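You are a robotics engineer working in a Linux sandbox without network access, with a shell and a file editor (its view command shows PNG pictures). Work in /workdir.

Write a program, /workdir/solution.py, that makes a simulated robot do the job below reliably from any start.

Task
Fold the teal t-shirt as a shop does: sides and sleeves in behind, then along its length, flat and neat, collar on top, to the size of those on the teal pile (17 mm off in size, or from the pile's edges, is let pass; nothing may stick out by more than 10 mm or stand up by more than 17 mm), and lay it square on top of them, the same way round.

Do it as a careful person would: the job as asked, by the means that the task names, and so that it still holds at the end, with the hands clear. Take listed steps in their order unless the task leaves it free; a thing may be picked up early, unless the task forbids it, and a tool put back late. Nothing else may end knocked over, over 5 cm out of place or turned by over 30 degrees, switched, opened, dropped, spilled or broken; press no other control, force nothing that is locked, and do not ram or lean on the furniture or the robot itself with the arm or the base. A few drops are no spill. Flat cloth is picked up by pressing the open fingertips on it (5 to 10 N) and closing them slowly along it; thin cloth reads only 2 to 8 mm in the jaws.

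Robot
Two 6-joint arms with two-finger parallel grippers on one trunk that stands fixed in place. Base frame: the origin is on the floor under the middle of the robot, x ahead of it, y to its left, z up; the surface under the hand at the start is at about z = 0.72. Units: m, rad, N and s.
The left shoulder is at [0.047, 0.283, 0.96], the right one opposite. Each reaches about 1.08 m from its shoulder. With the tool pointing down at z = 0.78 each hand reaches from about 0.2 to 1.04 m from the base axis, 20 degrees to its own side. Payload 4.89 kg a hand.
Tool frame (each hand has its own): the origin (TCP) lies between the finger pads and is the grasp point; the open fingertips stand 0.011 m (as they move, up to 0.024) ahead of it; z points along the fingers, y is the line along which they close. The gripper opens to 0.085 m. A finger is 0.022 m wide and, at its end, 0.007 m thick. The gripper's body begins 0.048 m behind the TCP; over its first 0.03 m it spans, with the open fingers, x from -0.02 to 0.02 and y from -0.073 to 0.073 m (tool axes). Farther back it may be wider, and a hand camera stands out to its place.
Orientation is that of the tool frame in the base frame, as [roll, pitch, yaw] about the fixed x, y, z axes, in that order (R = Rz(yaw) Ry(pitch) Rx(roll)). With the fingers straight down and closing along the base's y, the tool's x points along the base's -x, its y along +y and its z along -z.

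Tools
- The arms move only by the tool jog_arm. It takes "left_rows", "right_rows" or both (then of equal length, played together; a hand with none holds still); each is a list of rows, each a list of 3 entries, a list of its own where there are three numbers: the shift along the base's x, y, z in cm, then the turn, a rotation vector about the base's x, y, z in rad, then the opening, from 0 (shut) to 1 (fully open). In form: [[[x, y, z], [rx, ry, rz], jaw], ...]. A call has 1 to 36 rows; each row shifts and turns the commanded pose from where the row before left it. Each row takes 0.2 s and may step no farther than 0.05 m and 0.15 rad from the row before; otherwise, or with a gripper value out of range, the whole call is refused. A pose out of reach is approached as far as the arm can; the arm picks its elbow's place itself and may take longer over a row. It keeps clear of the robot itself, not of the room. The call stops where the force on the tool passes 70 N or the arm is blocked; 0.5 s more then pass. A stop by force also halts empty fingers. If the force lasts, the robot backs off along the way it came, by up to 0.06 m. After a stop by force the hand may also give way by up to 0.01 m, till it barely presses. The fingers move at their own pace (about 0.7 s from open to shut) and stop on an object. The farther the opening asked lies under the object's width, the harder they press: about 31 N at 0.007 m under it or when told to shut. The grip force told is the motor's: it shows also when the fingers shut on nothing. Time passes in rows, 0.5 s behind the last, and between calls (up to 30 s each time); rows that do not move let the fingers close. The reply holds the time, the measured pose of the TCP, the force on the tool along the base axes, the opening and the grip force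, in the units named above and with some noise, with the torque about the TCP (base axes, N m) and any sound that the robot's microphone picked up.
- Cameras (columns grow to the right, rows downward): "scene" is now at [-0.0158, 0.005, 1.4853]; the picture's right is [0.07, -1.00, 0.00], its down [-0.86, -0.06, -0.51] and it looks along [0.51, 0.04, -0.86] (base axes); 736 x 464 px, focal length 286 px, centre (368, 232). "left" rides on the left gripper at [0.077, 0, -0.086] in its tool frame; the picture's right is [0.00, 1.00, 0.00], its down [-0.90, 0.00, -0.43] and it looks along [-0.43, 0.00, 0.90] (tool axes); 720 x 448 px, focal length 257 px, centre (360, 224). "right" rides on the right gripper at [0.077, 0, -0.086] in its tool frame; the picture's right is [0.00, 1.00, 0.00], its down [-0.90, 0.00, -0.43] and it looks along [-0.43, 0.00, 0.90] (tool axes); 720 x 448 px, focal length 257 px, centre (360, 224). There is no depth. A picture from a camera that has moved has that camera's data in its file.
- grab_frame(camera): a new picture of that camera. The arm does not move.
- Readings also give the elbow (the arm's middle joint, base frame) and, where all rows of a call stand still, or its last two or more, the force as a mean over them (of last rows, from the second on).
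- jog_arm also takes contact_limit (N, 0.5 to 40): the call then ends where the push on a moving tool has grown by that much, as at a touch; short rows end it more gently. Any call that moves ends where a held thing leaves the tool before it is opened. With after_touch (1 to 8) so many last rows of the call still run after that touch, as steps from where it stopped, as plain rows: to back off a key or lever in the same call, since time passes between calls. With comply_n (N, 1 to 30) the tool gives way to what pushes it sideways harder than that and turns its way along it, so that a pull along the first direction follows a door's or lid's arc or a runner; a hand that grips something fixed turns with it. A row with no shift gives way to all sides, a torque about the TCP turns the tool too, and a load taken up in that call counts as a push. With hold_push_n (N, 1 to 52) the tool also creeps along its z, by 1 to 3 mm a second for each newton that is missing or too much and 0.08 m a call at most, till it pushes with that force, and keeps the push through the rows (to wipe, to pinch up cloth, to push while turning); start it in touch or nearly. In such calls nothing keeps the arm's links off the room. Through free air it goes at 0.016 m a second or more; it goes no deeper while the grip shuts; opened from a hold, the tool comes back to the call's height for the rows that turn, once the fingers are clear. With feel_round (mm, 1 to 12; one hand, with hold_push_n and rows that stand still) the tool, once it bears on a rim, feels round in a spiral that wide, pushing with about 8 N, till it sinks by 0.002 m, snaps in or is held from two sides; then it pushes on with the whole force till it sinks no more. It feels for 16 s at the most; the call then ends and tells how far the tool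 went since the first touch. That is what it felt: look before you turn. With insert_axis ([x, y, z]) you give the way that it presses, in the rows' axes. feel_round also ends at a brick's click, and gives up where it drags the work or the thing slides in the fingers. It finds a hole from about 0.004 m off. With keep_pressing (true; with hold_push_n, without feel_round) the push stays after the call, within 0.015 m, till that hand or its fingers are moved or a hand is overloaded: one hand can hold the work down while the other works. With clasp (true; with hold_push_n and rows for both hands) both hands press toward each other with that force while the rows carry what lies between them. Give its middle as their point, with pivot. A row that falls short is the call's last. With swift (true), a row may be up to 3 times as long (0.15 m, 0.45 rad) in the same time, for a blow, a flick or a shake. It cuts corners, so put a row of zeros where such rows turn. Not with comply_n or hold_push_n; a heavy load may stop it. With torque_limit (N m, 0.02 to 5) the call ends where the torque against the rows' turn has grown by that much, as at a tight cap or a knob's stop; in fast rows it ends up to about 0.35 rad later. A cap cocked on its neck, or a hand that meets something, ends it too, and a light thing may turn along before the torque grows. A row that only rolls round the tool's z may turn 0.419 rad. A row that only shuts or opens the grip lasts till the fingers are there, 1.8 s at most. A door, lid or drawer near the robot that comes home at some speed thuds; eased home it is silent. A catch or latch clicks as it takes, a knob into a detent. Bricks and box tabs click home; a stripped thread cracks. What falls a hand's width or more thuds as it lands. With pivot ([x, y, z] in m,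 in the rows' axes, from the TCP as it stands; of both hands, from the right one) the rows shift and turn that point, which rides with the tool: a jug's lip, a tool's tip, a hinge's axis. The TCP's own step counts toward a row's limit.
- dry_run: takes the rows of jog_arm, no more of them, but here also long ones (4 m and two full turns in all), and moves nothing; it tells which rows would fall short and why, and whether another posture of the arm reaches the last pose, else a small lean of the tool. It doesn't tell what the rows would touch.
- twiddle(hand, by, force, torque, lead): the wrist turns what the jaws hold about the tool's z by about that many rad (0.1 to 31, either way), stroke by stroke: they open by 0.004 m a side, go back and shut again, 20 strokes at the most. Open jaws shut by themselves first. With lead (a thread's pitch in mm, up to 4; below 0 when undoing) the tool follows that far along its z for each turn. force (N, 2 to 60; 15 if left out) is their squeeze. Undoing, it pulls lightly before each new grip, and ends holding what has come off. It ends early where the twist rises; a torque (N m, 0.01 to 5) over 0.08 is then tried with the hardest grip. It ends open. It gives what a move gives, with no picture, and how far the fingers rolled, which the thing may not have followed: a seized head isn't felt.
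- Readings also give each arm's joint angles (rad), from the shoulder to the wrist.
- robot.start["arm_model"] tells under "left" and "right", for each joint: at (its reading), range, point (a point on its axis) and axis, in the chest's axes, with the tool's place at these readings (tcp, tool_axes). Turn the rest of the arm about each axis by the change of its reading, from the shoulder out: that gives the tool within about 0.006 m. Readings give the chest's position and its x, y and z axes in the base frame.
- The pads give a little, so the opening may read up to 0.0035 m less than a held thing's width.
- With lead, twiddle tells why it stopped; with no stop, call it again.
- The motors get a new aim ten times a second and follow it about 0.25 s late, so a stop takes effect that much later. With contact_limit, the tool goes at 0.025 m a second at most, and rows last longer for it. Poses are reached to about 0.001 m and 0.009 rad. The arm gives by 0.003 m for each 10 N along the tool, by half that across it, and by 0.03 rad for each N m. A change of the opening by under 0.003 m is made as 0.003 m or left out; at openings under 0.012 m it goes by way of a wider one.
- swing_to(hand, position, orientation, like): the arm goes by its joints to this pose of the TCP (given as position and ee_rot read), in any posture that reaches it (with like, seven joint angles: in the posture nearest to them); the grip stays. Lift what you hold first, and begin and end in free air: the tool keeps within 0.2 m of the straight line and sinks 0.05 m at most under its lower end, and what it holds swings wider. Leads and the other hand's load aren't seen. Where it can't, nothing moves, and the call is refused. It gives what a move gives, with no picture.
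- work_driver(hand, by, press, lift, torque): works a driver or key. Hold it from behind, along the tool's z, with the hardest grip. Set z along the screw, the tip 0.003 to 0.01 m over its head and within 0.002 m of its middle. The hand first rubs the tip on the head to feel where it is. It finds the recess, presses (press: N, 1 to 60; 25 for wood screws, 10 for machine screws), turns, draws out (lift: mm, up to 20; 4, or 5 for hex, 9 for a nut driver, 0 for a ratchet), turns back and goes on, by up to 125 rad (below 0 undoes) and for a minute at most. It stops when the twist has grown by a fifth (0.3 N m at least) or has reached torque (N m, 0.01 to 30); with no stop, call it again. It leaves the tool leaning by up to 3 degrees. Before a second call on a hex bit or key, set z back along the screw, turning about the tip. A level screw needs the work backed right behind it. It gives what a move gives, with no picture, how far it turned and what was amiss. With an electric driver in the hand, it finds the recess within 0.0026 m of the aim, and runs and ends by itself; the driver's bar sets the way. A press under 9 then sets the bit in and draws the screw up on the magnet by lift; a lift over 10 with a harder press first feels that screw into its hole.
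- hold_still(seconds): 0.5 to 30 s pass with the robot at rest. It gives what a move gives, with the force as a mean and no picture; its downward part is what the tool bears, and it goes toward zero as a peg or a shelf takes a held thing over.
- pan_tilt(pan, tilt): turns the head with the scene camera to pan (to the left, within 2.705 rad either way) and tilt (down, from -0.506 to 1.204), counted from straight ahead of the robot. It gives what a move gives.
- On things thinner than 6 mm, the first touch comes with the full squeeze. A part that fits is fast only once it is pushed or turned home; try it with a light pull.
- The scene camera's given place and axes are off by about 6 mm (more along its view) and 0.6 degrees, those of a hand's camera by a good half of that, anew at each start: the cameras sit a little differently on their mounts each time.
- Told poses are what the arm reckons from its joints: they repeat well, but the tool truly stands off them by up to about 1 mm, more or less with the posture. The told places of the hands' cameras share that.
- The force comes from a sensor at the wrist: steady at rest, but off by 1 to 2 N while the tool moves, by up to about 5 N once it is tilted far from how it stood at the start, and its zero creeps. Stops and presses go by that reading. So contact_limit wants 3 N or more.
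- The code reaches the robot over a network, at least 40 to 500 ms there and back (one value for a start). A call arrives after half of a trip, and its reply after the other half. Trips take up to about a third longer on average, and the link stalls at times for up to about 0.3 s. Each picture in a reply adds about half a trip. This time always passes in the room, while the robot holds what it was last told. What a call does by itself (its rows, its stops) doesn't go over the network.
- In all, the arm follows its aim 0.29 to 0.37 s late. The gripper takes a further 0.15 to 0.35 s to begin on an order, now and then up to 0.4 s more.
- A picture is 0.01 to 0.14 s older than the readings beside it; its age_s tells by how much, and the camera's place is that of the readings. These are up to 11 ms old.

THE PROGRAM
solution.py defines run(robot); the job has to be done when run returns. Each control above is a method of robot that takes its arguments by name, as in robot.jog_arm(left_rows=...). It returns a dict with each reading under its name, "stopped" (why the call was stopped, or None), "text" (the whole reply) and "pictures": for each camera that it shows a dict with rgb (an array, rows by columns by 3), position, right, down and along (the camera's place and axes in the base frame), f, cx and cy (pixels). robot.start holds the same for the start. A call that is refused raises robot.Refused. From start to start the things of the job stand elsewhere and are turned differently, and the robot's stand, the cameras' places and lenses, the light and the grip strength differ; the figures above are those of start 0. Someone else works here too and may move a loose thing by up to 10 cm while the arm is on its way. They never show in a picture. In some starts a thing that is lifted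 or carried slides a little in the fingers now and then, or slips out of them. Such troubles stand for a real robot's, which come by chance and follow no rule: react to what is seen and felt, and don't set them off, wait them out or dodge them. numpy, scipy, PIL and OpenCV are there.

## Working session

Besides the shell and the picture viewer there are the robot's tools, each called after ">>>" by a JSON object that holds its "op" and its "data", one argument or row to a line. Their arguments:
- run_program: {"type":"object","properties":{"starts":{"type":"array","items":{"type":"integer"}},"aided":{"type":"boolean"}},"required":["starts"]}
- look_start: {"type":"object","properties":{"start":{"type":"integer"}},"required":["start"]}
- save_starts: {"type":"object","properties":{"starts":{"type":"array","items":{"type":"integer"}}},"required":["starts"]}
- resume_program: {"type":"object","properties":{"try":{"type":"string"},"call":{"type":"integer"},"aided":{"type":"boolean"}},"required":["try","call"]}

Start 0 reads:
t: 0.0
left_position: [0.617, 0.2338, 1.0226]
left_ee_rot: [3.141, 0.0, -3.142]
left_contact_force: [0.0, 0.0, 0.0]
left_moment: [0.0, 0.0, 0.0]
left_finger_gap: 0.0851
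left_grip_force: 0.1
left_joint angles: [0.093, 0.227, 0.0, 1.627, 1.855, 1.571, 0.093]
left_elbow: [0.1541, 0.404, 1.374]
right_position: [0.6625, -0.4094, 1.0193]
right_ee_rot: [3.14, 0.002, 3.138]
right_contact_force: [0.0, 0.0, 0.0]
right_moment: [0.0, 0.0, 0.0]
right_finger_gap: 0.0851
right_grip_force: 0.1
right_joint angles: [-0.208, 0.264, 0.0, 1.59, 1.854, 1.569, -0.204]
right_elbow: [0.1698, -0.4359, 1.3699]
chest position: [-0.0001, -0.0001, 0.9601]
chest axes: [[1.0, 0.0, 0.0], [0.0, 1.0, 0.0], [0.0, 0.0, 1.0]]
head pan, tilt: [0.072, 1.035]
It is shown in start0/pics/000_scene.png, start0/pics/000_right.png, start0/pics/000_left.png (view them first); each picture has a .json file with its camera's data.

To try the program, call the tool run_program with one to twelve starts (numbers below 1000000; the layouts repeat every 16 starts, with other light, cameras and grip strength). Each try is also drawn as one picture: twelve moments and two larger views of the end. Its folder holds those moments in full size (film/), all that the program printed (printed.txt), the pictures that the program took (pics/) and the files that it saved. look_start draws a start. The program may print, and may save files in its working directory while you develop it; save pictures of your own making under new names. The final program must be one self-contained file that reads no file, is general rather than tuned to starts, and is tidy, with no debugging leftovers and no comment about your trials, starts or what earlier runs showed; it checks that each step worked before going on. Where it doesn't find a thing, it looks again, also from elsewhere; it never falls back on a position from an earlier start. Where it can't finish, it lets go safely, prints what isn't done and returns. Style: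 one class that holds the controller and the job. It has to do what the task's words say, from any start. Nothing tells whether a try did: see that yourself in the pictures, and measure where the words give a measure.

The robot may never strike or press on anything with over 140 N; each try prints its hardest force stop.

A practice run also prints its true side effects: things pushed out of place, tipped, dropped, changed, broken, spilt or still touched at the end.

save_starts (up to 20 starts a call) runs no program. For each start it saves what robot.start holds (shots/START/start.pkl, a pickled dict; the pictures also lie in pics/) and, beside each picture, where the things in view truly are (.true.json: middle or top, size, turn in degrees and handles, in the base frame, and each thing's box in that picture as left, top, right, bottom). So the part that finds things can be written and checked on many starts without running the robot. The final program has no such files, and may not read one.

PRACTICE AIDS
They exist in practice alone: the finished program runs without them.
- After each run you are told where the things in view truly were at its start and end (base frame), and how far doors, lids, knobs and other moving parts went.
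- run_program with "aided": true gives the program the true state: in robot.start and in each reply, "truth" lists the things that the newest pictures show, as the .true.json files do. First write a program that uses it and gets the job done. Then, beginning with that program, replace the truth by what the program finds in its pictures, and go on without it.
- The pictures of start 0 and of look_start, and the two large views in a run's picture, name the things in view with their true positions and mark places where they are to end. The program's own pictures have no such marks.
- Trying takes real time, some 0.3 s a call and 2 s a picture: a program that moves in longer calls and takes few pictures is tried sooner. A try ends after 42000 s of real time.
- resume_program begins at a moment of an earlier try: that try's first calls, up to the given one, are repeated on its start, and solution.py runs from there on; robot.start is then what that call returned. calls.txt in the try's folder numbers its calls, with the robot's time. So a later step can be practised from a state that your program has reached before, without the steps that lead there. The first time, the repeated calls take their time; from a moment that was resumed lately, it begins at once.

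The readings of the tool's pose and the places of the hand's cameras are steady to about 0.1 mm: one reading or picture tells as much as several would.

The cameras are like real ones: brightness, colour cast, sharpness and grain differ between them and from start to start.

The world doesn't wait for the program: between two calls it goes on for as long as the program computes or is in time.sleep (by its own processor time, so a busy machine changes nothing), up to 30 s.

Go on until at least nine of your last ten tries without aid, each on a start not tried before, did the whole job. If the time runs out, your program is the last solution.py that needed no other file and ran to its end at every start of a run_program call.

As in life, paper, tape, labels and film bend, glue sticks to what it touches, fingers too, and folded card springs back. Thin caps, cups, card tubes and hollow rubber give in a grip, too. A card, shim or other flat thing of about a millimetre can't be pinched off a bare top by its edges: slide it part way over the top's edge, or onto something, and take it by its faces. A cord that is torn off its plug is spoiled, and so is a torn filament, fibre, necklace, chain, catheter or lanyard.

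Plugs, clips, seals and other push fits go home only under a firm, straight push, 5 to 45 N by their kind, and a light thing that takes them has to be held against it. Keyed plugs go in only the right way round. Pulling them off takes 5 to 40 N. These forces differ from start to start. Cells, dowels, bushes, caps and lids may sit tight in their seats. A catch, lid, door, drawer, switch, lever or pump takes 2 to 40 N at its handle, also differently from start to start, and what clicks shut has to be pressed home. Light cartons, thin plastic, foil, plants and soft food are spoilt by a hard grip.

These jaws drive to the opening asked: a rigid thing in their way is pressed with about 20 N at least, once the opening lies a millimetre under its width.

```bash
cd /workdir; ls -laR . | head -50; cat start0/pics/*.json; nproc; free -g; python3 -c "import cv2, scipy, numpy, sys; print(cv2.__version__, scipy.__version__, numpy.__version__, sys.version)"
```

```text
.:
total 16
drwxr-xr-x  4 agent agent 4096 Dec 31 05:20 .
drwxr-xr-x 22 root  root  4096 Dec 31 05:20 ..
drwxr-xr-x  2 agent agent 4096 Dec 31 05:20 pics
drwxr-xr-x  3 agent agent 4096 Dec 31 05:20 start0

./pics:
total 8
drwxr-xr-x 2 agent agent 4096 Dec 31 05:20 .
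drwxr-xr-x 4 agent agent 4096 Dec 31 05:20 ..

./start0:
total 12
drwxr-xr-x 3 agent agent 4096 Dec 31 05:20 .
drwxr-xr-x 4 agent agent 4096 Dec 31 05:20 ..
drwxr-xr-x 2 agent agent 4096 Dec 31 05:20 pics

./start0/pics:
total 1268
drwxr-xr-x 2 agent agent   4096 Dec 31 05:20 .
drwxr-xr-x 3 agent agent   4096 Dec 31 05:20 ..
-rw-r--r-- 1 agent agent    196 Jan  1  1970 000_left.json
-rw-r--r-- 1 agent agent 396843 Jan  1  1970 000_left.png
-rw-r--r-- 1 agent agent    193 Jan  1  1970 000_right.json
-rw-r--r-- 1 agent agent 383609 Jan  1  1970 000_right.png
-rw-r--r-- 1 agent agent    195 Jan  1  1970 000_scene.json
-rw-r--r-- 1 agent agent 492984 Jan  1  1970 000_scene.png
{"position": [0.5404, 0.2337, 1.1089], "right": [-0.001, 1.0, -0.0018], "down": [0.9022, 0.0017, 0.4312], "along": [0.4312, -0.0012, -0.9022], "f": 257.0, "cx": 360.0, "cy": 224.0, "age_s": 0.036}{"position": [0.5854, -0.4086, 1.1058], "right": [0.0032, 1.0, 0.0], "down": [0.9019, -0.0029, 0.4319], "along": [0.4319, -0.0014, -0.902], "f": 257.0, "cx": 360.0, "cy": 224.0, "age_s": 0.042}{"position": [-0.0158, 0.005, 1.4853], "right": [0.0708, -0.9975, 0.0], "down": [-0.858, -0.0609, -0.51], "along": [0.5087, 0.0361, -0.8602], "f": 285.6, "cx": 368.0, "cy": 232.0, "age_s": 0.032}2
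               total        used        free      shared  buff/cache   available
Mem:               3           0           3           0           0           3
Swap:              0           0           0
4.12.0 1.16.1 2.3.5 3.13.15 (main, Aug  5 2026, 12:25:43) [GCC 15.3.0]
```

View /workdir/start0/pics/000_scene.png

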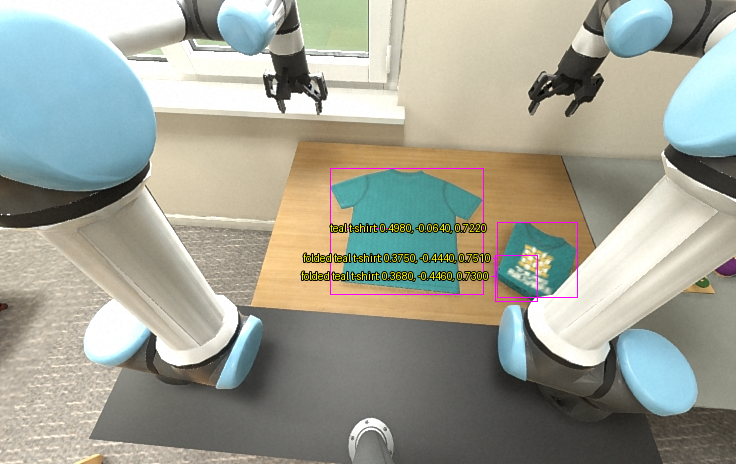

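View /workdir/start0/pics/000_left.png

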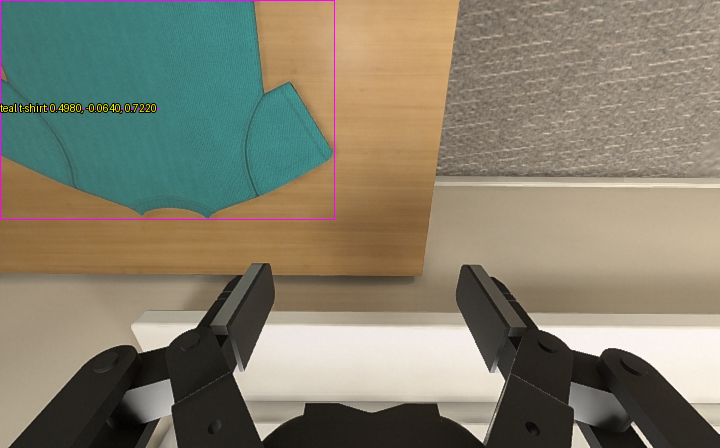

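View /workdir/start0/pics/000_right.png

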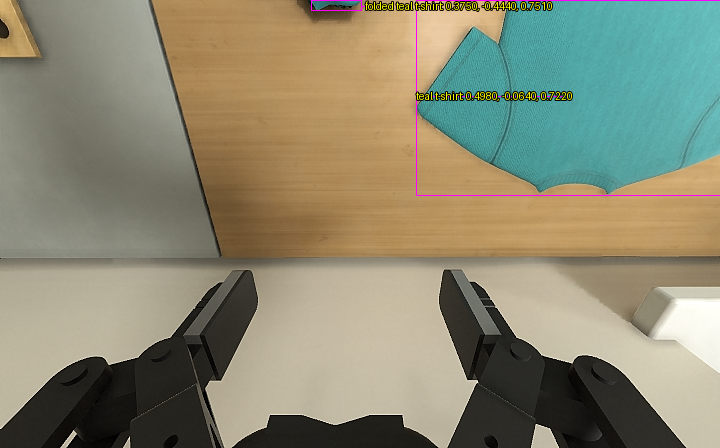

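>>> {"op": "save_starts", "data": {
  "starts": [0,1,2,3,4,5,6,7,8,9,10,11,12,13,14,15,16,17,18,19]
}}

```text
shots/0: start.pkl, pics/000_scene.true.json, pics/000_right.true.json, pics/000_left.true.json
shots/1: start.pkl, pics/000_scene.true.json, pics/000_right.true.json, pics/000_left.true.json
shots/2: start.pkl, pics/000_scene.true.json, pics/000_right.true.json, pics/000_left.true.json
shots/3: start.pkl, pics/000_scene.true.json, pics/000_right.true.json, pics/000_left.true.json
shots/4: start.pkl, pics/000_scene.true.json, pics/000_right.true.json, pics/000_left.true.json
shots/5: start.pkl, pics/000_scene.true.json, pics/000_right.true.json, pics/000_left.true.json
shots/6: start.pkl, pics/000_scene.true.json, pics/000_right.true.json, pics/000_left.true.json
shots/7: start.pkl, pics/000_scene.true.json, pics/000_right.true.json, pics/000_left.true.json
shots/8: start.pkl, pics/000_scene.true.json, pics/000_right.true.json, pics/000_left.true.json
shots/9: start.pkl, pics/000_scene.true.json, pics/000_right.true.json, pics/000_left.true.json
shots/10: start.pkl, pics/000_scene.true.json, pics/000_right.true.json, pics/000_left.true.json
shots/11: start.pkl, pics/000_scene.true.json, pics/000_right.true.json, pics/000_left.true.json
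shots/12: start.pkl, pics/000_scene.true.json, pics/000_right.true.json, pics/000_left.true.json
shots/13: start.pkl, pics/000_scene.true.json, pics/000_right.true.json, pics/000_left.true.json
shots/14: start.pkl, pics/000_scene.true.json, pics/000_right.true.json, pics/000_left.true.json
shots/15: start.pkl, pics/000_scene.true.json, pics/000_right.true.json, pics/000_left.true.json
shots/16: start.pkl, pics/000_scene.true.json, pics/000_right.true.json, pics/000_left.true.json
shots/17: start.pkl, pics/000_scene.true.json, pics/000_right.true.json, pics/000_left.true.json
shots/18: start.pkl, pics/000_scene.true.json, pics/000_right.true.json, pics/000_left.true.json
shots/19: start.pkl, pics/000_scene.true.json, pics/000_right.true.json, pics/000_left.true.json
```

```bash
cd /workdir; cat shots/0/pics/000_scene.true.json; echo; python3 -c "
import pickle
d=pickle.load(open('shots/0/start.pkl','rb'))
for k,v in d.items():
    if k!='pictures': print(k,':',v)
print({k:{a:(b if a!='rgb' else b.shape) for a,b in v.items()} for k,v in d['pictures'].items()})
import json
for s in range(20):
    d=pickle.load(open(f'shots/{s}/start.pkl','rb'))
    print(s,d['left_position'],d['right_position'],d['chest position'],d['head pan, tilt'],d['pictures']['scene']['position'],d['pictures']['scene']['f'],d['pictures']['left']['f'])
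    t=json.load(open(f'shots/{s}/pics/000_scene.true.json'))
    for o in (t if isinstance(t,list) else t['things']): print('   ',o)
import cv2,numpy as np
for k in range(2):
    ims=[pickle.load(open(f'shots/{s}/start.pkl','rb'))['pictures']['scene']['rgb'] for s in range(8*k,8*k+8)]
    cv2.imwrite(f'pics/all{k}.png',np.vstack([np.hstack(ims[i*2:i*2+2]) for i in range(4)])[:,:,::-1])
"
```

```text
{"time_s": 0.0, "things": [{"name": "teal t-shirt", "centre": [0.498, -0.064, 0.722], "corners": [[0.622, 0.184, 0.723], [0.273, 0.11, 0.722], [0.261, -0.223, 0.722], [0.604, -0.32, 0.723]], "top_z": 0.728, "own_corners": [[0.261, -0.223, 0.722], [0.273, 0.11, 0.722], [0.622, 0.184, 0.723], [0.604, -0.32, 0.723]], "lies_open": 1.0, "neck": [0.701, -0.071, 0.722], "box": [330, 168, 483, 294]}, {"name": "folded teal t-shirt", "centre": [0.375, -0.444, 0.751], "size": [0.189, 0.229, 0.021], "yaw": -118.0, "tilt": 0, "foot_top_z": [0.741, 0.762], "box": [497, 222, 577, 297]}, {"name": "folded teal t-shirt", "centre": [0.368, -0.446, 0.73], "size": [0.189, 0.229, 0.021], "yaw": -121.0, "tilt": 0, "foot_top_z": [0.718, 0.742], "box": [495, 255, 537, 301]}]}
stopped : None
text : t: 0.0
left_position: [0.617, 0.2338, 1.0226]
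left_ee_rot: [3.141, 0.0, -3.142]
left_contact_force: [0.0, 0.0, 0.0]
left_moment: [0.0, 0.0, 0.0]
left_finger_gap: 0.0851
left_grip_force: 0.1
left_joint angles: [0.093, 0.227, 0.0, 1.627, 1.855, 1.571, 0.093]
left_elbow: [0.1541, 0.404, 1.374]
right_position: [0.6625, -0.4094, 1.0193]
right_ee_rot: [3.14, 0.002, 3.138]
right_contact_force: [0.0, 0.0, 0.0]
right_moment: [0.0, 0.0, 0.0]
right_finger_gap: 0.0851
right_grip_force: 0.1
right_joint angles: [-0.208, 0.264, 0.0, 1.59, 1.854, 1.569, -0.204]
right_elbow: [0.1698, -0.4359, 1.3699]
chest position: [-0.0001, -0.0001, 0.9601]
chest axes: [[1.0, 0.0, 0.0], [0.0, 1.0, 0.0], [0.0, 0.0, 1.0]]
head pan, tilt: [0.072, 1.035]
t : 0.0
left_position : [0.617, 0.2338, 1.0226]
left_ee_rot : [3.141, 0.0, -3.142]
left_contact_force : [0.0, 0.0, 0.0]
left_moment : [0.0, 0.0, 0.0]
left_finger_gap : 0.0851
left_grip_force : 0.1
left_joint angles : [0.093, 0.227, 0.0, 1.627, 1.855, 1.571, 0.093]
left_elbow : [0.1541, 0.404, 1.374]
right_position : [0.6625, -0.4094, 1.0193]
right_ee_rot : [3.14, 0.002, 3.138]
right_contact_force : [0.0, 0.0, 0.0]
right_moment : [0.0, 0.0, 0.0]
right_finger_gap : 0.0851
right_grip_force : 0.1
right_joint angles : [-0.208, 0.264, 0.0, 1.59, 1.854, 1.569, -0.204]
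right_elbow : [0.1698, -0.4359, 1.3699]
chest position : [-0.0001, -0.0001, 0.9601]
chest axes : [[1.0, 0.0, 0.0], [0.0, 1.0, 0.0], [0.0, 0.0, 1.0]]
head pan, tilt : [0.072, 1.035]
arm_model : {'left': {'at': [0.09268, 0.22672, 0.0, 1.62752, 1.85441, 1.57097, 0.09268], 'range': [[-2.96706, 2.96706], [-1.65806, 1.95477], [0.0, 0.0], [0.03491, 2.86234], [-1.15192, 4.76475], [-2.96706, 2.96706], [-3.05433, 3.05433]], 'point': [[0.06, 0.42, 0.0], [0.0472, 0.2826, 0.0], [0.0472, 0.2826, 0.0], [0.1545, 0.4042, 0.4141], [0.5292, 0.3694, 0.3045], [0.5175, 0.2429, 0.3045], [0.6171, 0.2337, 0.2046]], 'axis': [[0.0, 0.0, -1.0], [0.0925, 0.9957, 0.0], [0.0, 0.0, 0.0], [0.0925, 0.9957, 0.0], [-0.0925, -0.9957, 0.0], [0.9957, -0.0925, 0.0003], [-0.0004, -0.0002, 1.0]], 'slides': [False, False, False, False, False, False, False], 'tcp': [0.6171, 0.2337, 0.0625], 'tool_axes': [[-1.0, 0.0, -0.0004], [0.0, 1.0, 0.0002], [0.0004, 0.0002, -1.0]]}, 'right': {'at': [-0.20769, 0.26354, 0.0, 1.5893, 1.85371, 1.5687, -0.20368], 'range': [[-2.96706, 2.96706], [-1.65806, 1.95477], [0.0, 0.0], [0.03491, 2.86234], [-1.15192, 4.76475], [-2.96706, 2.96706], [-3.05433, 3.05433]], 'point': [[0.06, -0.42, 0.0], [0.0885, -0.285, 0.0], [0.0885, -0.285, 0.0], [0.1698, -0.436, 0.4103], [0.5382, -0.5136, 0.3012], [0.5644, -0.3894, 0.3012], [0.6624, -0.4098, 0.2013]], 'axis': [[0.0, 0.0, 1.0], [0.2062, 0.9785, 0.0], [0.0, 0.0, 0.0], [0.2062, 0.9785, 0.0], [-0.2062, -0.9785, 0.0], [-0.9785, 0.2062, -0.0008], [0.0012, 0.0018, -1.0]], 'slides': [False, False, False, False, False, False, False], 'tcp': [0.6626, -0.4096, 0.0593], 'tool_axes': [[-1.0, 0.0041, -0.0012], [0.0041, 1.0, 0.0018], [0.0012, 0.0018, -1.0]]}}
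{'scene': {'position': array([-0.0158,  0.005 ,  1.4853]), 'right': array([ 0.0708, -0.9975,  0.    ]), 'down': array([-0.858 , -0.0609, -0.51  ]), 'along': array([ 0.5087,  0.0361, -0.8602]), 'f': 285.6, 'cx': 368.0, 'cy': 232.0, 'age_s': 0.032, 'rgb': (464, 736, 3)}, 'right': {'position': array([ 0.5854, -0.4086,  1.1058]), 'right': array([0.0032, 1.    , 0.    ]), 'down': array([ 0.9019, -0.0029,  0.4319]), 'along': array([ 0.4319, -0.0014, -0.902 ]), 'f': 257.0, 'cx': 360.0, 'cy': 224.0, 'age_s': 0.042, 'rgb': (448, 720, 3)}, 'left': {'position': array([0.5404, 0.2337, 1.1089]), 'right': array([-0.001 ,  1.    , -0.0018]), 'down': array([0.9022, 0.0017, 0.4312]), 'along': array([ 0.4312, -0.0012, -0.9022]), 'f': 257.0, 'cx': 360.0, 'cy': 224.0, 'age_s': 0.036, 'rgb': (448, 720, 3)}}
0 [0.617, 0.2338, 1.0226] [0.6625, -0.4094, 1.0193] [-0.0001, -0.0001, 0.9601] [0.072, 1.035] [-0.0158  0.005   1.4853] 285.6 257.0
    {'name': 'teal t-shirt', 'centre': [0.498, -0.064, 0.722], 'corners': [[0.622, 0.184, 0.723], [0.273, 0.11, 0.722], [0.261, -0.223, 0.722], [0.604, -0.32, 0.723]], 'top_z': 0.728, 'own_corners': [[0.261, -0.223, 0.722], [0.273, 0.11, 0.722], [0.622, 0.184, 0.723], [0.604, -0.32, 0.723]], 'lies_open': 1.0, 'neck': [0.701, -0.071, 0.722], 'box': [330, 168, 483, 294]}
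    {'name': 'folded teal t-shirt', 'centre': [0.375, -0.444, 0.751], 'size': [0.189, 0.229, 0.021], 'yaw': -118.0, 'tilt': 0, 'foot_top_z': [0.741, 0.762], 'box': [497, 222, 577, 297]}
    {'name': 'folded teal t-shirt', 'centre': [0.368, -0.446, 0.73], 'size': [0.189, 0.229, 0.021], 'yaw': -121.0, 'tilt': 0, 'foot_top_z': [0.718, 0.742], 'box': [495, 255, 537, 301]}
1 [0.6942, 0.345, 1.0494] [0.5413, -0.1461, 1.048] [0.0, -0.0001, 0.96] [0.248, 1.082] [-0.021   0.0165  1.4821] 291.4 257.0
    {'name': 'teal t-shirt', 'centre': [0.454, 0.044, 0.722], 'corners': [[0.573, -0.206, 0.723], [0.564, 0.298, 0.723], [0.22, 0.206, 0.722], [0.225, -0.126, 0.722]], 'top_z': 0.729, 'own_corners': [[0.225, -0.126, 0.722], [0.22, 0.206, 0.722], [0.564, 0.298, 0.723], [0.573, -0.206, 0.723]], 'lies_open': 1.0, 'neck': [0.657, 0.048, 0.722], 'box': [321, 158, 486, 302]}
    {'name': 'folded teal t-shirt', 'centre': [0.43, -0.378, 0.751], 'size': [0.189, 0.229, 0.021], 'yaw': -118.0, 'tilt': 0, 'foot_top_z': [0.741, 0.762], 'box': [503, 210, 594, 298]}
    {'name': 'folded teal t-shirt', 'centre': [0.423, -0.38, 0.73], 'size': [0.189, 0.229, 0.021], 'yaw': -120.0, 'tilt': 0, 'foot_top_z': [0.718, 0.742], 'box': [500, 254, 591, 303]}
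2 [0.5568, 0.2746, 1.0364] [0.5523, -0.2395, 0.9775] [-0.0001, -0.0, 0.96] [-0.093, 1.044] [-0.0165 -0.0064  1.4846] 356.3 257.0
    {'name': 'teal t-shirt', 'centre': [0.482, 0.011, 0.722], 'corners': [[0.63, -0.224, 0.723], [0.562, 0.276, 0.723], [0.23, 0.144, 0.722], [0.275, -0.186, 0.722]], 'top_z': 0.728, 'own_corners': [[0.275, -0.186, 0.722], [0.23, 0.144, 0.722], [0.562, 0.276, 0.723], [0.63, -0.224, 0.723]], 'lies_open': 1.0, 'neck': [0.683, 0.038, 0.722], 'box': [242, 151, 436, 316]}
    {'name': 'folded teal t-shirt', 'centre': [0.337, -0.272, 0.751], 'size': [0.189, 0.229, 0.021], 'yaw': -88.0, 'tilt': 0, 'foot_top_z': [0.741, 0.762], 'box': [424, 212, 519, 300]}
    {'name': 'folded teal t-shirt', 'centre': [0.336, -0.28, 0.73], 'size': [0.189, 0.229, 0.021], 'yaw': -91.0, 'tilt': 0, 'foot_top_z': [0.718, 0.742], 'box': [436, 268, 517, 305]}
3 [0.707, 0.1964, 0.9783] [0.608, -0.2371, 0.9621] [-0.0001, -0.0, 0.9601] [0.01, 1.012] [-1.4000e-02  8.0000e-04  1.4869e+00] 300.4 257.0
    {'name': 'teal t-shirt', 'centre': [0.504, 0.003, 0.722], 'corners': [[0.647, 0.241, 0.723], [0.293, 0.195, 0.722], [0.255, -0.136, 0.722], [0.589, -0.261, 0.723]], 'top_z': 0.728, 'own_corners': [[0.255, -0.136, 0.722], [0.293, 0.195, 0.722], [0.647, 0.241, 0.723], [0.589, -0.261, 0.723]], 'lies_open': 1.0, 'neck': [0.706, -0.02, 0.722], 'box': [295, 169, 455, 303]}
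    {'name': 'folded teal t-shirt', 'centre': [0.527, -0.438, 0.751], 'size': [0.189, 0.229, 0.021], 'yaw': -114.0, 'tilt': 0, 'foot_top_z': [0.741, 0.762], 'box': [481, 181, 551, 250]}
    {'name': 'folded teal t-shirt', 'centre': [0.521, -0.44, 0.73], 'size': [0.189, 0.229, 0.021], 'yaw': -117.0, 'tilt': 0, 'foot_top_z': [0.718, 0.742], 'box': [480, 207, 551, 256]}
4 [0.5344, 0.1695, 1.0397] [0.5198, -0.2098, 1.0206] [-0.0001, -0.0, 0.96] [0.204, 1.073] [-0.0197  0.0137  1.4827] 369.2 257.0
    {'name': 'teal t-shirt', 'centre': [0.452, 0.02, 0.722], 'corners': [[0.596, -0.218, 0.723], [0.537, 0.284, 0.723], [0.203, 0.158, 0.722], [0.241, -0.173, 0.722]], 'top_z': 0.728, 'own_corners': [[0.241, -0.173, 0.722], [0.203, 0.158, 0.722], [0.537, 0.284, 0.723], [0.596, -0.218, 0.723]], 'lies_open': 1.0, 'neck': [0.653, 0.043, 0.722], 'box': [308, 141, 513, 312]}
    {'name': 'folded teal t-shirt', 'centre': [0.375, -0.397, 0.751], 'size': [0.189, 0.229, 0.021], 'yaw': -87.0, 'tilt': 0, 'foot_top_z': [0.741, 0.762], 'box': [551, 222, 648, 325]}
    {'name': 'folded teal t-shirt', 'centre': [0.375, -0.404, 0.73], 'size': [0.189, 0.229, 0.021], 'yaw': -90.0, 'tilt': 0, 'foot_top_z': [0.718, 0.742], 'box': [551, 234, 643, 332]}
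5 [0.592, 0.2157, 1.0179] [0.6639, -0.3199, 1.0522] [0.0, -0.0002, 0.9601] [-0.136, 1.103] [-0.0211 -0.0089  1.4807] 312.3 257.0
    {'name': 'teal t-shirt', 'centre': [0.422, 0.018, 0.722], 'corners': [[0.54, -0.233, 0.723], [0.534, 0.272, 0.723], [0.189, 0.182, 0.722], [0.193, -0.151, 0.722]], 'top_z': 0.729, 'own_corners': [[0.193, -0.151, 0.722], [0.189, 0.182, 0.722], [0.534, 0.272, 0.723], [0.54, -0.233, 0.723]], 'lies_open': 1.0, 'neck': [0.625, 0.02, 0.722], 'box': [243, 152, 420, 306]}
    {'name': 'folded teal t-shirt', 'centre': [0.5, -0.449, 0.751], 'size': [0.189, 0.229, 0.021], 'yaw': -85.0, 'tilt': 0, 'foot_top_z': [0.741, 0.762], 'box': [455, 138, 537, 204]}
    {'name': 'folded teal t-shirt', 'centre': [0.502, -0.455, 0.73], 'size': [0.189, 0.229, 0.021], 'yaw': -88.0, 'tilt': 0, 'foot_top_z': [0.718, 0.742], 'box': [457, 155, 535, 208]}
6 [0.6416, 0.2389, 0.9571] [0.6988, -0.3181, 0.9959] [-0.0001, 0.0002, 0.9602] [0.154, 1.072] [-0.0189  0.0104  1.4828] 276.1 257.0
    {'name': 'teal t-shirt', 'centre': [0.472, 0.02, 0.722], 'corners': [[0.626, 0.25, 0.723], [0.27, 0.222, 0.722], [0.217, -0.107, 0.722], [0.545, -0.248, 0.723]], 'top_z': 0.729, 'own_corners': [[0.217, -0.107, 0.722], [0.27, 0.222, 0.722], [0.626, 0.25, 0.723], [0.545, -0.248, 0.723]], 'lies_open': 1.0, 'neck': [0.672, -0.013, 0.722], 'box': [316, 159, 476, 292]}
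    {'name': 'folded teal t-shirt', 'centre': [0.394, -0.455, 0.751], 'size': [0.189, 0.229, 0.021], 'yaw': -86.0, 'tilt': 0, 'foot_top_z': [0.741, 0.762], 'box': [516, 214, 588, 285]}
    {'name': 'folded teal t-shirt', 'centre': [0.396, -0.461, 0.73], 'size': [0.189, 0.229, 0.021], 'yaw': -88.0, 'tilt': 0, 'foot_top_z': [0.718, 0.742], 'box': [516, 223, 564, 290]}
7 [0.6349, 0.185, 0.9837] [0.6816, -0.2744, 1.0083] [-0.0002, 0.0001, 0.9599] [0.009, 1.033] [-1.5500e-02  6.0000e-04  1.4855e+00] 368.3 257.0
    {'name': 'teal t-shirt', 'centre': [0.477, 0.01, 0.722], 'corners': [[0.604, 0.256, 0.723], [0.254, 0.187, 0.722], [0.238, -0.146, 0.722], [0.58, -0.248, 0.723]], 'top_z': 0.728, 'own_corners': [[0.238, -0.146, 0.722], [0.254, 0.187, 0.722], [0.604, 0.256, 0.723], [0.58, -0.248, 0.723]], 'lies_open': 1.0, 'neck': [0.68, 0.0, 0.722], 'box': [267, 148, 464, 308]}
    {'name': 'folded teal t-shirt', 'centre': [0.462, -0.446, 0.751], 'size': [0.189, 0.229, 0.021], 'yaw': -97.0, 'tilt': 0, 'foot_top_z': [0.741, 0.762], 'box': [512, 176, 598, 257]}
    {'name': 'folded teal t-shirt', 'centre': [0.46, -0.46, 0.73], 'size': [0.189, 0.229, 0.021], 'yaw': -99.0, 'tilt': 0, 'foot_top_z': [0.718, 0.742], 'box': [513, 191, 594, 265]}
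8 [0.5614, 0.2901, 0.9912] [0.6156, -0.213, 0.9918] [0.0, -0.0001, 0.9602] [0.047, 1.031] [-0.0154  0.0033  1.4856] 362.0 257.0
    {'name': 'teal t-shirt', 'centre': [0.483, 0.018, 0.722], 'corners': [[0.642, 0.245, 0.723], [0.286, 0.224, 0.722], [0.225, -0.104, 0.722], [0.55, -0.251, 0.723]], 'top_z': 0.728, 'own_corners': [[0.225, -0.104, 0.722], [0.286, 0.224, 0.722], [0.642, 0.245, 0.723], [0.55, -0.251, 0.723]], 'lies_open': 1.0, 'neck': [0.682, -0.019, 0.722], 'box': [279, 152, 483, 323]}
    {'name': 'folded teal t-shirt', 'centre': [0.419, -0.368, 0.751], 'size': [0.189, 0.229, 0.021], 'yaw': -95.0, 'tilt': 0, 'foot_top_z': [0.741, 0.762], 'box': [499, 201, 586, 290]}
    {'name': 'folded teal t-shirt', 'centre': [0.417, -0.381, 0.73], 'size': [0.189, 0.229, 0.021], 'yaw': -98.0, 'tilt': 0, 'foot_top_z': [0.718, 0.742], 'box': [502, 239, 582, 297]}
9 [0.5549, 0.0823, 1.0339] [0.5104, -0.3989, 0.9872] [-0.0, 0.0, 0.96] [-0.288, 1.089] [-0.0222 -0.0188  1.4816] 378.2 257.0
    {'name': 'teal t-shirt', 'centre': [0.434, -0.13, 0.722], 'corners': [[0.596, -0.354, 0.723], [0.497, 0.14, 0.723], [0.174, -0.012, 0.722], [0.24, -0.339, 0.722]], 'top_z': 0.728, 'own_corners': [[0.24, -0.339, 0.722], [0.174, -0.012, 0.722], [0.497, 0.14, 0.723], [0.596, -0.354, 0.723]], 'lies_open': 1.0, 'neck': [0.633, -0.09, 0.722], 'box': [234, 131, 469, 319]}
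    {'name': 'folded teal t-shirt', 'centre': [0.36, -0.528, 0.751], 'size': [0.189, 0.229, 0.021], 'yaw': -62.0, 'tilt': 0, 'foot_top_z': [0.741, 0.762], 'box': [473, 140, 574, 222]}
    {'name': 'folded teal t-shirt', 'centre': [0.363, -0.539, 0.73], 'size': [0.189, 0.229, 0.021], 'yaw': -65.0, 'tilt': 0, 'foot_top_z': [0.718, 0.742], 'box': [474, 183, 531, 223]}
10 [0.6426, 0.0754, 1.0069] [0.5769, -0.3754, 0.9602] [0.0001, -0.0, 0.96] [-0.428, 1.052] [-0.023  -0.0287  1.4842] 308.3 257.0
    {'name': 'teal t-shirt', 'centre': [0.502, -0.118, 0.722], 'corners': [[0.679, 0.096, 0.723], [0.322, 0.104, 0.722], [0.235, -0.218, 0.722], [0.547, -0.391, 0.723]], 'top_z': 0.728, 'own_corners': [[0.235, -0.218, 0.722], [0.322, 0.104, 0.722], [0.679, 0.096, 0.723], [0.547, -0.391, 0.723]], 'lies_open': 1.0, 'neck': [0.698, -0.171, 0.722], 'box': [236, 148, 401, 286]}
    {'name': 'folded teal t-shirt', 'centre': [0.427, -0.501, 0.751], 'size': [0.189, 0.229, 0.021], 'yaw': -97.0, 'tilt': 0, 'foot_top_z': [0.741, 0.762], 'box': [412, 145, 483, 208]}
    {'name': 'folded teal t-shirt', 'centre': [0.425, -0.516, 0.73], 'size': [0.189, 0.229, 0.021], 'yaw': -100.0, 'tilt': 0, 'foot_top_z': [0.718, 0.742], 'box': [415, 165, 474, 212]}
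11 [0.5425, 0.3321, 1.0599] [0.5986, -0.1305, 1.0485] [0.0001, 0.0001, 0.9601] [0.298, 1.011] [-0.0171  0.0212  1.4871] 370.0 257.0
    {'name': 'teal t-shirt', 'centre': [0.514, 0.096, 0.722], 'corners': [[0.636, -0.153, 0.723], [0.622, 0.351, 0.723], [0.278, 0.256, 0.722], [0.287, -0.077, 0.722]], 'top_z': 0.73, 'own_corners': [[0.287, -0.077, 0.722], [0.278, 0.256, 0.722], [0.622, 0.351, 0.723], [0.636, -0.153, 0.723]], 'lies_open': 1.0, 'neck': [0.717, 0.102, 0.722], 'box': [308, 152, 509, 320]}
    {'name': 'folded teal t-shirt', 'centre': [0.469, -0.328, 0.751], 'size': [0.189, 0.229, 0.021], 'yaw': -92.0, 'tilt': 0, 'foot_top_z': [0.741, 0.762], 'box': [541, 227, 627, 328]}
    {'name': 'folded teal t-shirt', 'centre': [0.467, -0.338, 0.73], 'size': [0.189, 0.229, 0.021], 'yaw': -94.0, 'tilt': 0, 'foot_top_z': [0.718, 0.742], 'box': [538, 254, 621, 335]}
12 [0.665, 0.2715, 1.0301] [0.6197, -0.3368, 0.9602] [-0.0, 0.0, 0.96] [-0.298, 1.065] [-0.0206 -0.0201  1.4834] 314.9 257.0
    {'name': 'teal t-shirt', 'centre': [0.484, -0.049, 0.722], 'corners': [[0.634, 0.184, 0.723], [0.279, 0.149, 0.722], [0.231, -0.181, 0.722], [0.562, -0.315, 0.723]], 'top_z': 0.728, 'own_corners': [[0.231, -0.181, 0.722], [0.279, 0.149, 0.722], [0.634, 0.184, 0.723], [0.562, -0.315, 0.723]], 'lies_open': 1.0, 'neck': [0.685, -0.078, 0.722], 'box': [241, 149, 410, 293]}
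    {'name': 'folded teal t-shirt', 'centre': [0.459, -0.457, 0.751], 'size': [0.189, 0.229, 0.021], 'yaw': -119.0, 'tilt': 0, 'foot_top_z': [0.741, 0.762], 'box': [433, 145, 497, 210]}
    {'name': 'folded teal t-shirt', 'centre': [0.452, -0.459, 0.73], 'size': [0.189, 0.229, 0.021], 'yaw': -122.0, 'tilt': 0, 'foot_top_z': [0.718, 0.742], 'box': [433, 164, 497, 216]}
13 [0.6623, 0.4452, 1.0042] [0.5943, -0.1885, 1.0107] [0.0003, -0.0, 0.9599] [0.234, 1.058] [-0.0191  0.0159  1.4837] 329.7 257.0
    {'name': 'teal t-shirt', 'centre': [0.436, 0.13, 0.722], 'corners': [[0.566, -0.115, 0.723], [0.536, 0.389, 0.723], [0.195, 0.283, 0.722], [0.215, -0.05, 0.722]], 'top_z': 0.728, 'own_corners': [[0.215, -0.05, 0.722], [0.195, 0.283, 0.722], [0.536, 0.389, 0.723], [0.566, -0.115, 0.723]], 'lies_open': 1.0, 'neck': [0.639, 0.142, 0.722], 'box': [283, 153, 464, 308]}
    {'name': 'folded teal t-shirt', 'centre': [0.404, -0.307, 0.751], 'size': [0.189, 0.229, 0.021], 'yaw': -111.0, 'tilt': 0, 'foot_top_z': [0.741, 0.762], 'box': [488, 212, 583, 308]}
    {'name': 'folded teal t-shirt', 'centre': [0.399, -0.311, 0.73], 'size': [0.189, 0.229, 0.021], 'yaw': -114.0, 'tilt': 0, 'foot_top_z': [0.718, 0.742], 'box': [486, 254, 581, 314]}
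14 [0.5767, 0.2617, 0.9876] [0.5681, -0.2519, 1.0393] [0.0001, -0.0002, 0.96] [0.03, 1.023] [-0.0148  0.0021  1.4862] 330.2 257.0
    {'name': 'teal t-shirt', 'centre': [0.506, 0.048, 0.722], 'corners': [[0.678, -0.169, 0.723], [0.557, 0.321, 0.723], [0.241, 0.155, 0.722], [0.321, -0.169, 0.722]], 'top_z': 0.728, 'own_corners': [[0.321, -0.169, 0.722], [0.241, 0.155, 0.722], [0.557, 0.321, 0.723], [0.678, -0.169, 0.723]], 'lies_open': 1.0, 'neck': [0.703, 0.097, 0.722], 'box': [263, 153, 442, 303]}
    {'name': 'folded teal t-shirt', 'centre': [0.502, -0.411, 0.751], 'size': [0.189, 0.229, 0.021], 'yaw': -86.0, 'tilt': 0, 'foot_top_z': [0.741, 0.762], 'box': [489, 181, 574, 251]}
    {'name': 'folded teal t-shirt', 'centre': [0.504, -0.417, 0.73], 'size': [0.189, 0.229, 0.021], 'yaw': -88.0, 'tilt': 0, 'foot_top_z': [0.718, 0.742], 'box': [491, 195, 572, 256]}
15 [0.5577, 0.0552, 1.0376] [0.57, -0.4539, 1.0206] [0.0, 0.0001, 0.96] [-0.136, 1.084] [-0.0196 -0.0091  1.482 ] 362.9 257.0
    {'name': 'teal t-shirt', 'centre': [0.446, -0.1, 0.722], 'corners': [[0.64, 0.097, 0.723], [0.286, 0.136, 0.722], [0.171, -0.177, 0.722], [0.466, -0.376, 0.723]], 'top_z': 0.728, 'own_corners': [[0.171, -0.177, 0.722], [0.286, 0.136, 0.722], [0.64, 0.097, 0.723], [0.466, -0.376, 0.723]], 'lies_open': 1.0, 'neck': [0.636, -0.17, 0.722], 'box': [287, 136, 490, 307]}
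    {'name': 'folded teal t-shirt', 'centre': [0.466, -0.547, 0.751], 'size': [0.189, 0.229, 0.021], 'yaw': -113.0, 'tilt': 0, 'foot_top_z': [0.741, 0.762], 'box': [520, 135, 596, 215]}
    {'name': 'folded teal t-shirt', 'centre': [0.46, -0.549, 0.73], 'size': [0.189, 0.229, 0.021], 'yaw': -116.0, 'tilt': 0, 'foot_top_z': [0.718, 0.742], 'box': [518, 170, 584, 222]}
16 [0.6374, 0.2211, 0.9643] [0.688, -0.2765, 1.0405] [-0.0001, -0.0001, 0.9599] [-0.066, 1.007] [-0.0139 -0.0048  1.4873] 288.7 257.0
    {'name': 'teal t-shirt', 'centre': [0.498, -0.064, 0.722], 'corners': [[0.622, 0.184, 0.723], [0.273, 0.11, 0.722], [0.261, -0.223, 0.722], [0.604, -0.321, 0.723]], 'top_z': 0.728, 'own_corners': [[0.261, -0.223, 0.722], [0.273, 0.11, 0.722], [0.622, 0.184, 0.723], [0.604, -0.321, 0.723]], 'lies_open': 1.0, 'neck': [0.701, -0.071, 0.722], 'box': [301, 172, 453, 294]}
17 [0.6831, 0.3848, 0.9793] [0.6332, -0.2232, 1.0097] [0.0001, -0.0001, 0.96] [0.103, 1.051] [-0.0171  0.0072  1.4842] 324.1 257.0
    {'name': 'teal t-shirt', 'centre': [0.454, 0.044, 0.722], 'corners': [[0.573, -0.206, 0.723], [0.564, 0.298, 0.723], [0.22, 0.206, 0.722], [0.225, -0.126, 0.722]], 'top_z': 0.729, 'own_corners': [[0.225, -0.126, 0.722], [0.22, 0.206, 0.722], [0.564, 0.298, 0.723], [0.573, -0.206, 0.723]], 'lies_open': 1.0, 'neck': [0.657, 0.048, 0.722], 'box': [287, 156, 466, 306]}
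    {'name': 'folded teal t-shirt', 'centre': [0.43, -0.378, 0.751], 'size': [0.189, 0.229, 0.021], 'yaw': -118.0, 'tilt': 0, 'foot_top_z': [0.741, 0.762], 'box': [490, 195, 581, 285]}
    {'name': 'folded teal t-shirt', 'centre': [0.423, -0.38, 0.73], 'size': [0.189, 0.229, 0.021], 'yaw': -120.0, 'tilt': 0, 'foot_top_z': [0.718, 0.742], 'box': [487, 235, 579, 291]}
18 [0.5111, 0.2297, 1.03] [0.6276, -0.2539, 0.9964] [0.0001, -0.0, 0.9601] [0.11, 1.038] [-0.0162  0.0077  1.4851] 282.5 257.0
    {'name': 'teal t-shirt', 'centre': [0.482, 0.011, 0.722], 'corners': [[0.63, -0.224, 0.723], [0.562, 0.276, 0.723], [0.23, 0.144, 0.722], [0.275, -0.186, 0.722]], 'top_z': 0.728, 'own_corners': [[0.275, -0.186, 0.722], [0.23, 0.144, 0.722], [0.562, 0.276, 0.723], [0.63, -0.224, 0.723]], 'lies_open': 1.0, 'neck': [0.683, 0.038, 0.722], 'box': [304, 168, 455, 289]}
    {'name': 'folded teal t-shirt', 'centre': [0.337, -0.272, 0.751], 'size': [0.189, 0.229, 0.021], 'yaw': -88.0, 'tilt': 0, 'foot_top_z': [0.741, 0.762], 'box': [444, 230, 515, 304]}
    {'name': 'folded teal t-shirt', 'centre': [0.336, -0.28, 0.73], 'size': [0.189, 0.229, 0.021], 'yaw': -91.0, 'tilt': 0, 'foot_top_z': [0.718, 0.742], 'box': [447, 265, 512, 309]}
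19 [0.6623, 0.2554, 0.9786] [0.5215, -0.2046, 1.0403] [0.0001, 0.0001, 0.9599] [-0.03, 1.018] [-0.0145 -0.0021  1.4865] 357.1 257.0
    {'name': 'teal t-shirt', 'centre': [0.504, 0.003, 0.722], 'corners': [[0.647, 0.241, 0.723], [0.293, 0.195, 0.722], [0.255, -0.136, 0.722], [0.589, -0.261, 0.723]], 'top_z': 0.728, 'own_corners': [[0.255, -0.136, 0.722], [0.293, 0.195, 0.722], [0.647, 0.241, 0.723], [0.589, -0.261, 0.723]], 'lies_open': 1.0, 'neck': [0.706, -0.02, 0.722], 'box': [267, 154, 457, 309]}
    {'name': 'folded teal t-shirt', 'centre': [0.527, -0.438, 0.751], 'size': [0.189, 0.229, 0.021], 'yaw': -114.0, 'tilt': 0, 'foot_top_z': [0.741, 0.762], 'box': [489, 163, 568, 242]}
    {'name': 'folded teal t-shirt', 'centre': [0.521, -0.44, 0.73], 'size': [0.189, 0.229, 0.021], 'yaw': -117.0, 'tilt': 0, 'foot_top_z': [0.718, 0.742], 'box': [487, 192, 568, 249]}
```

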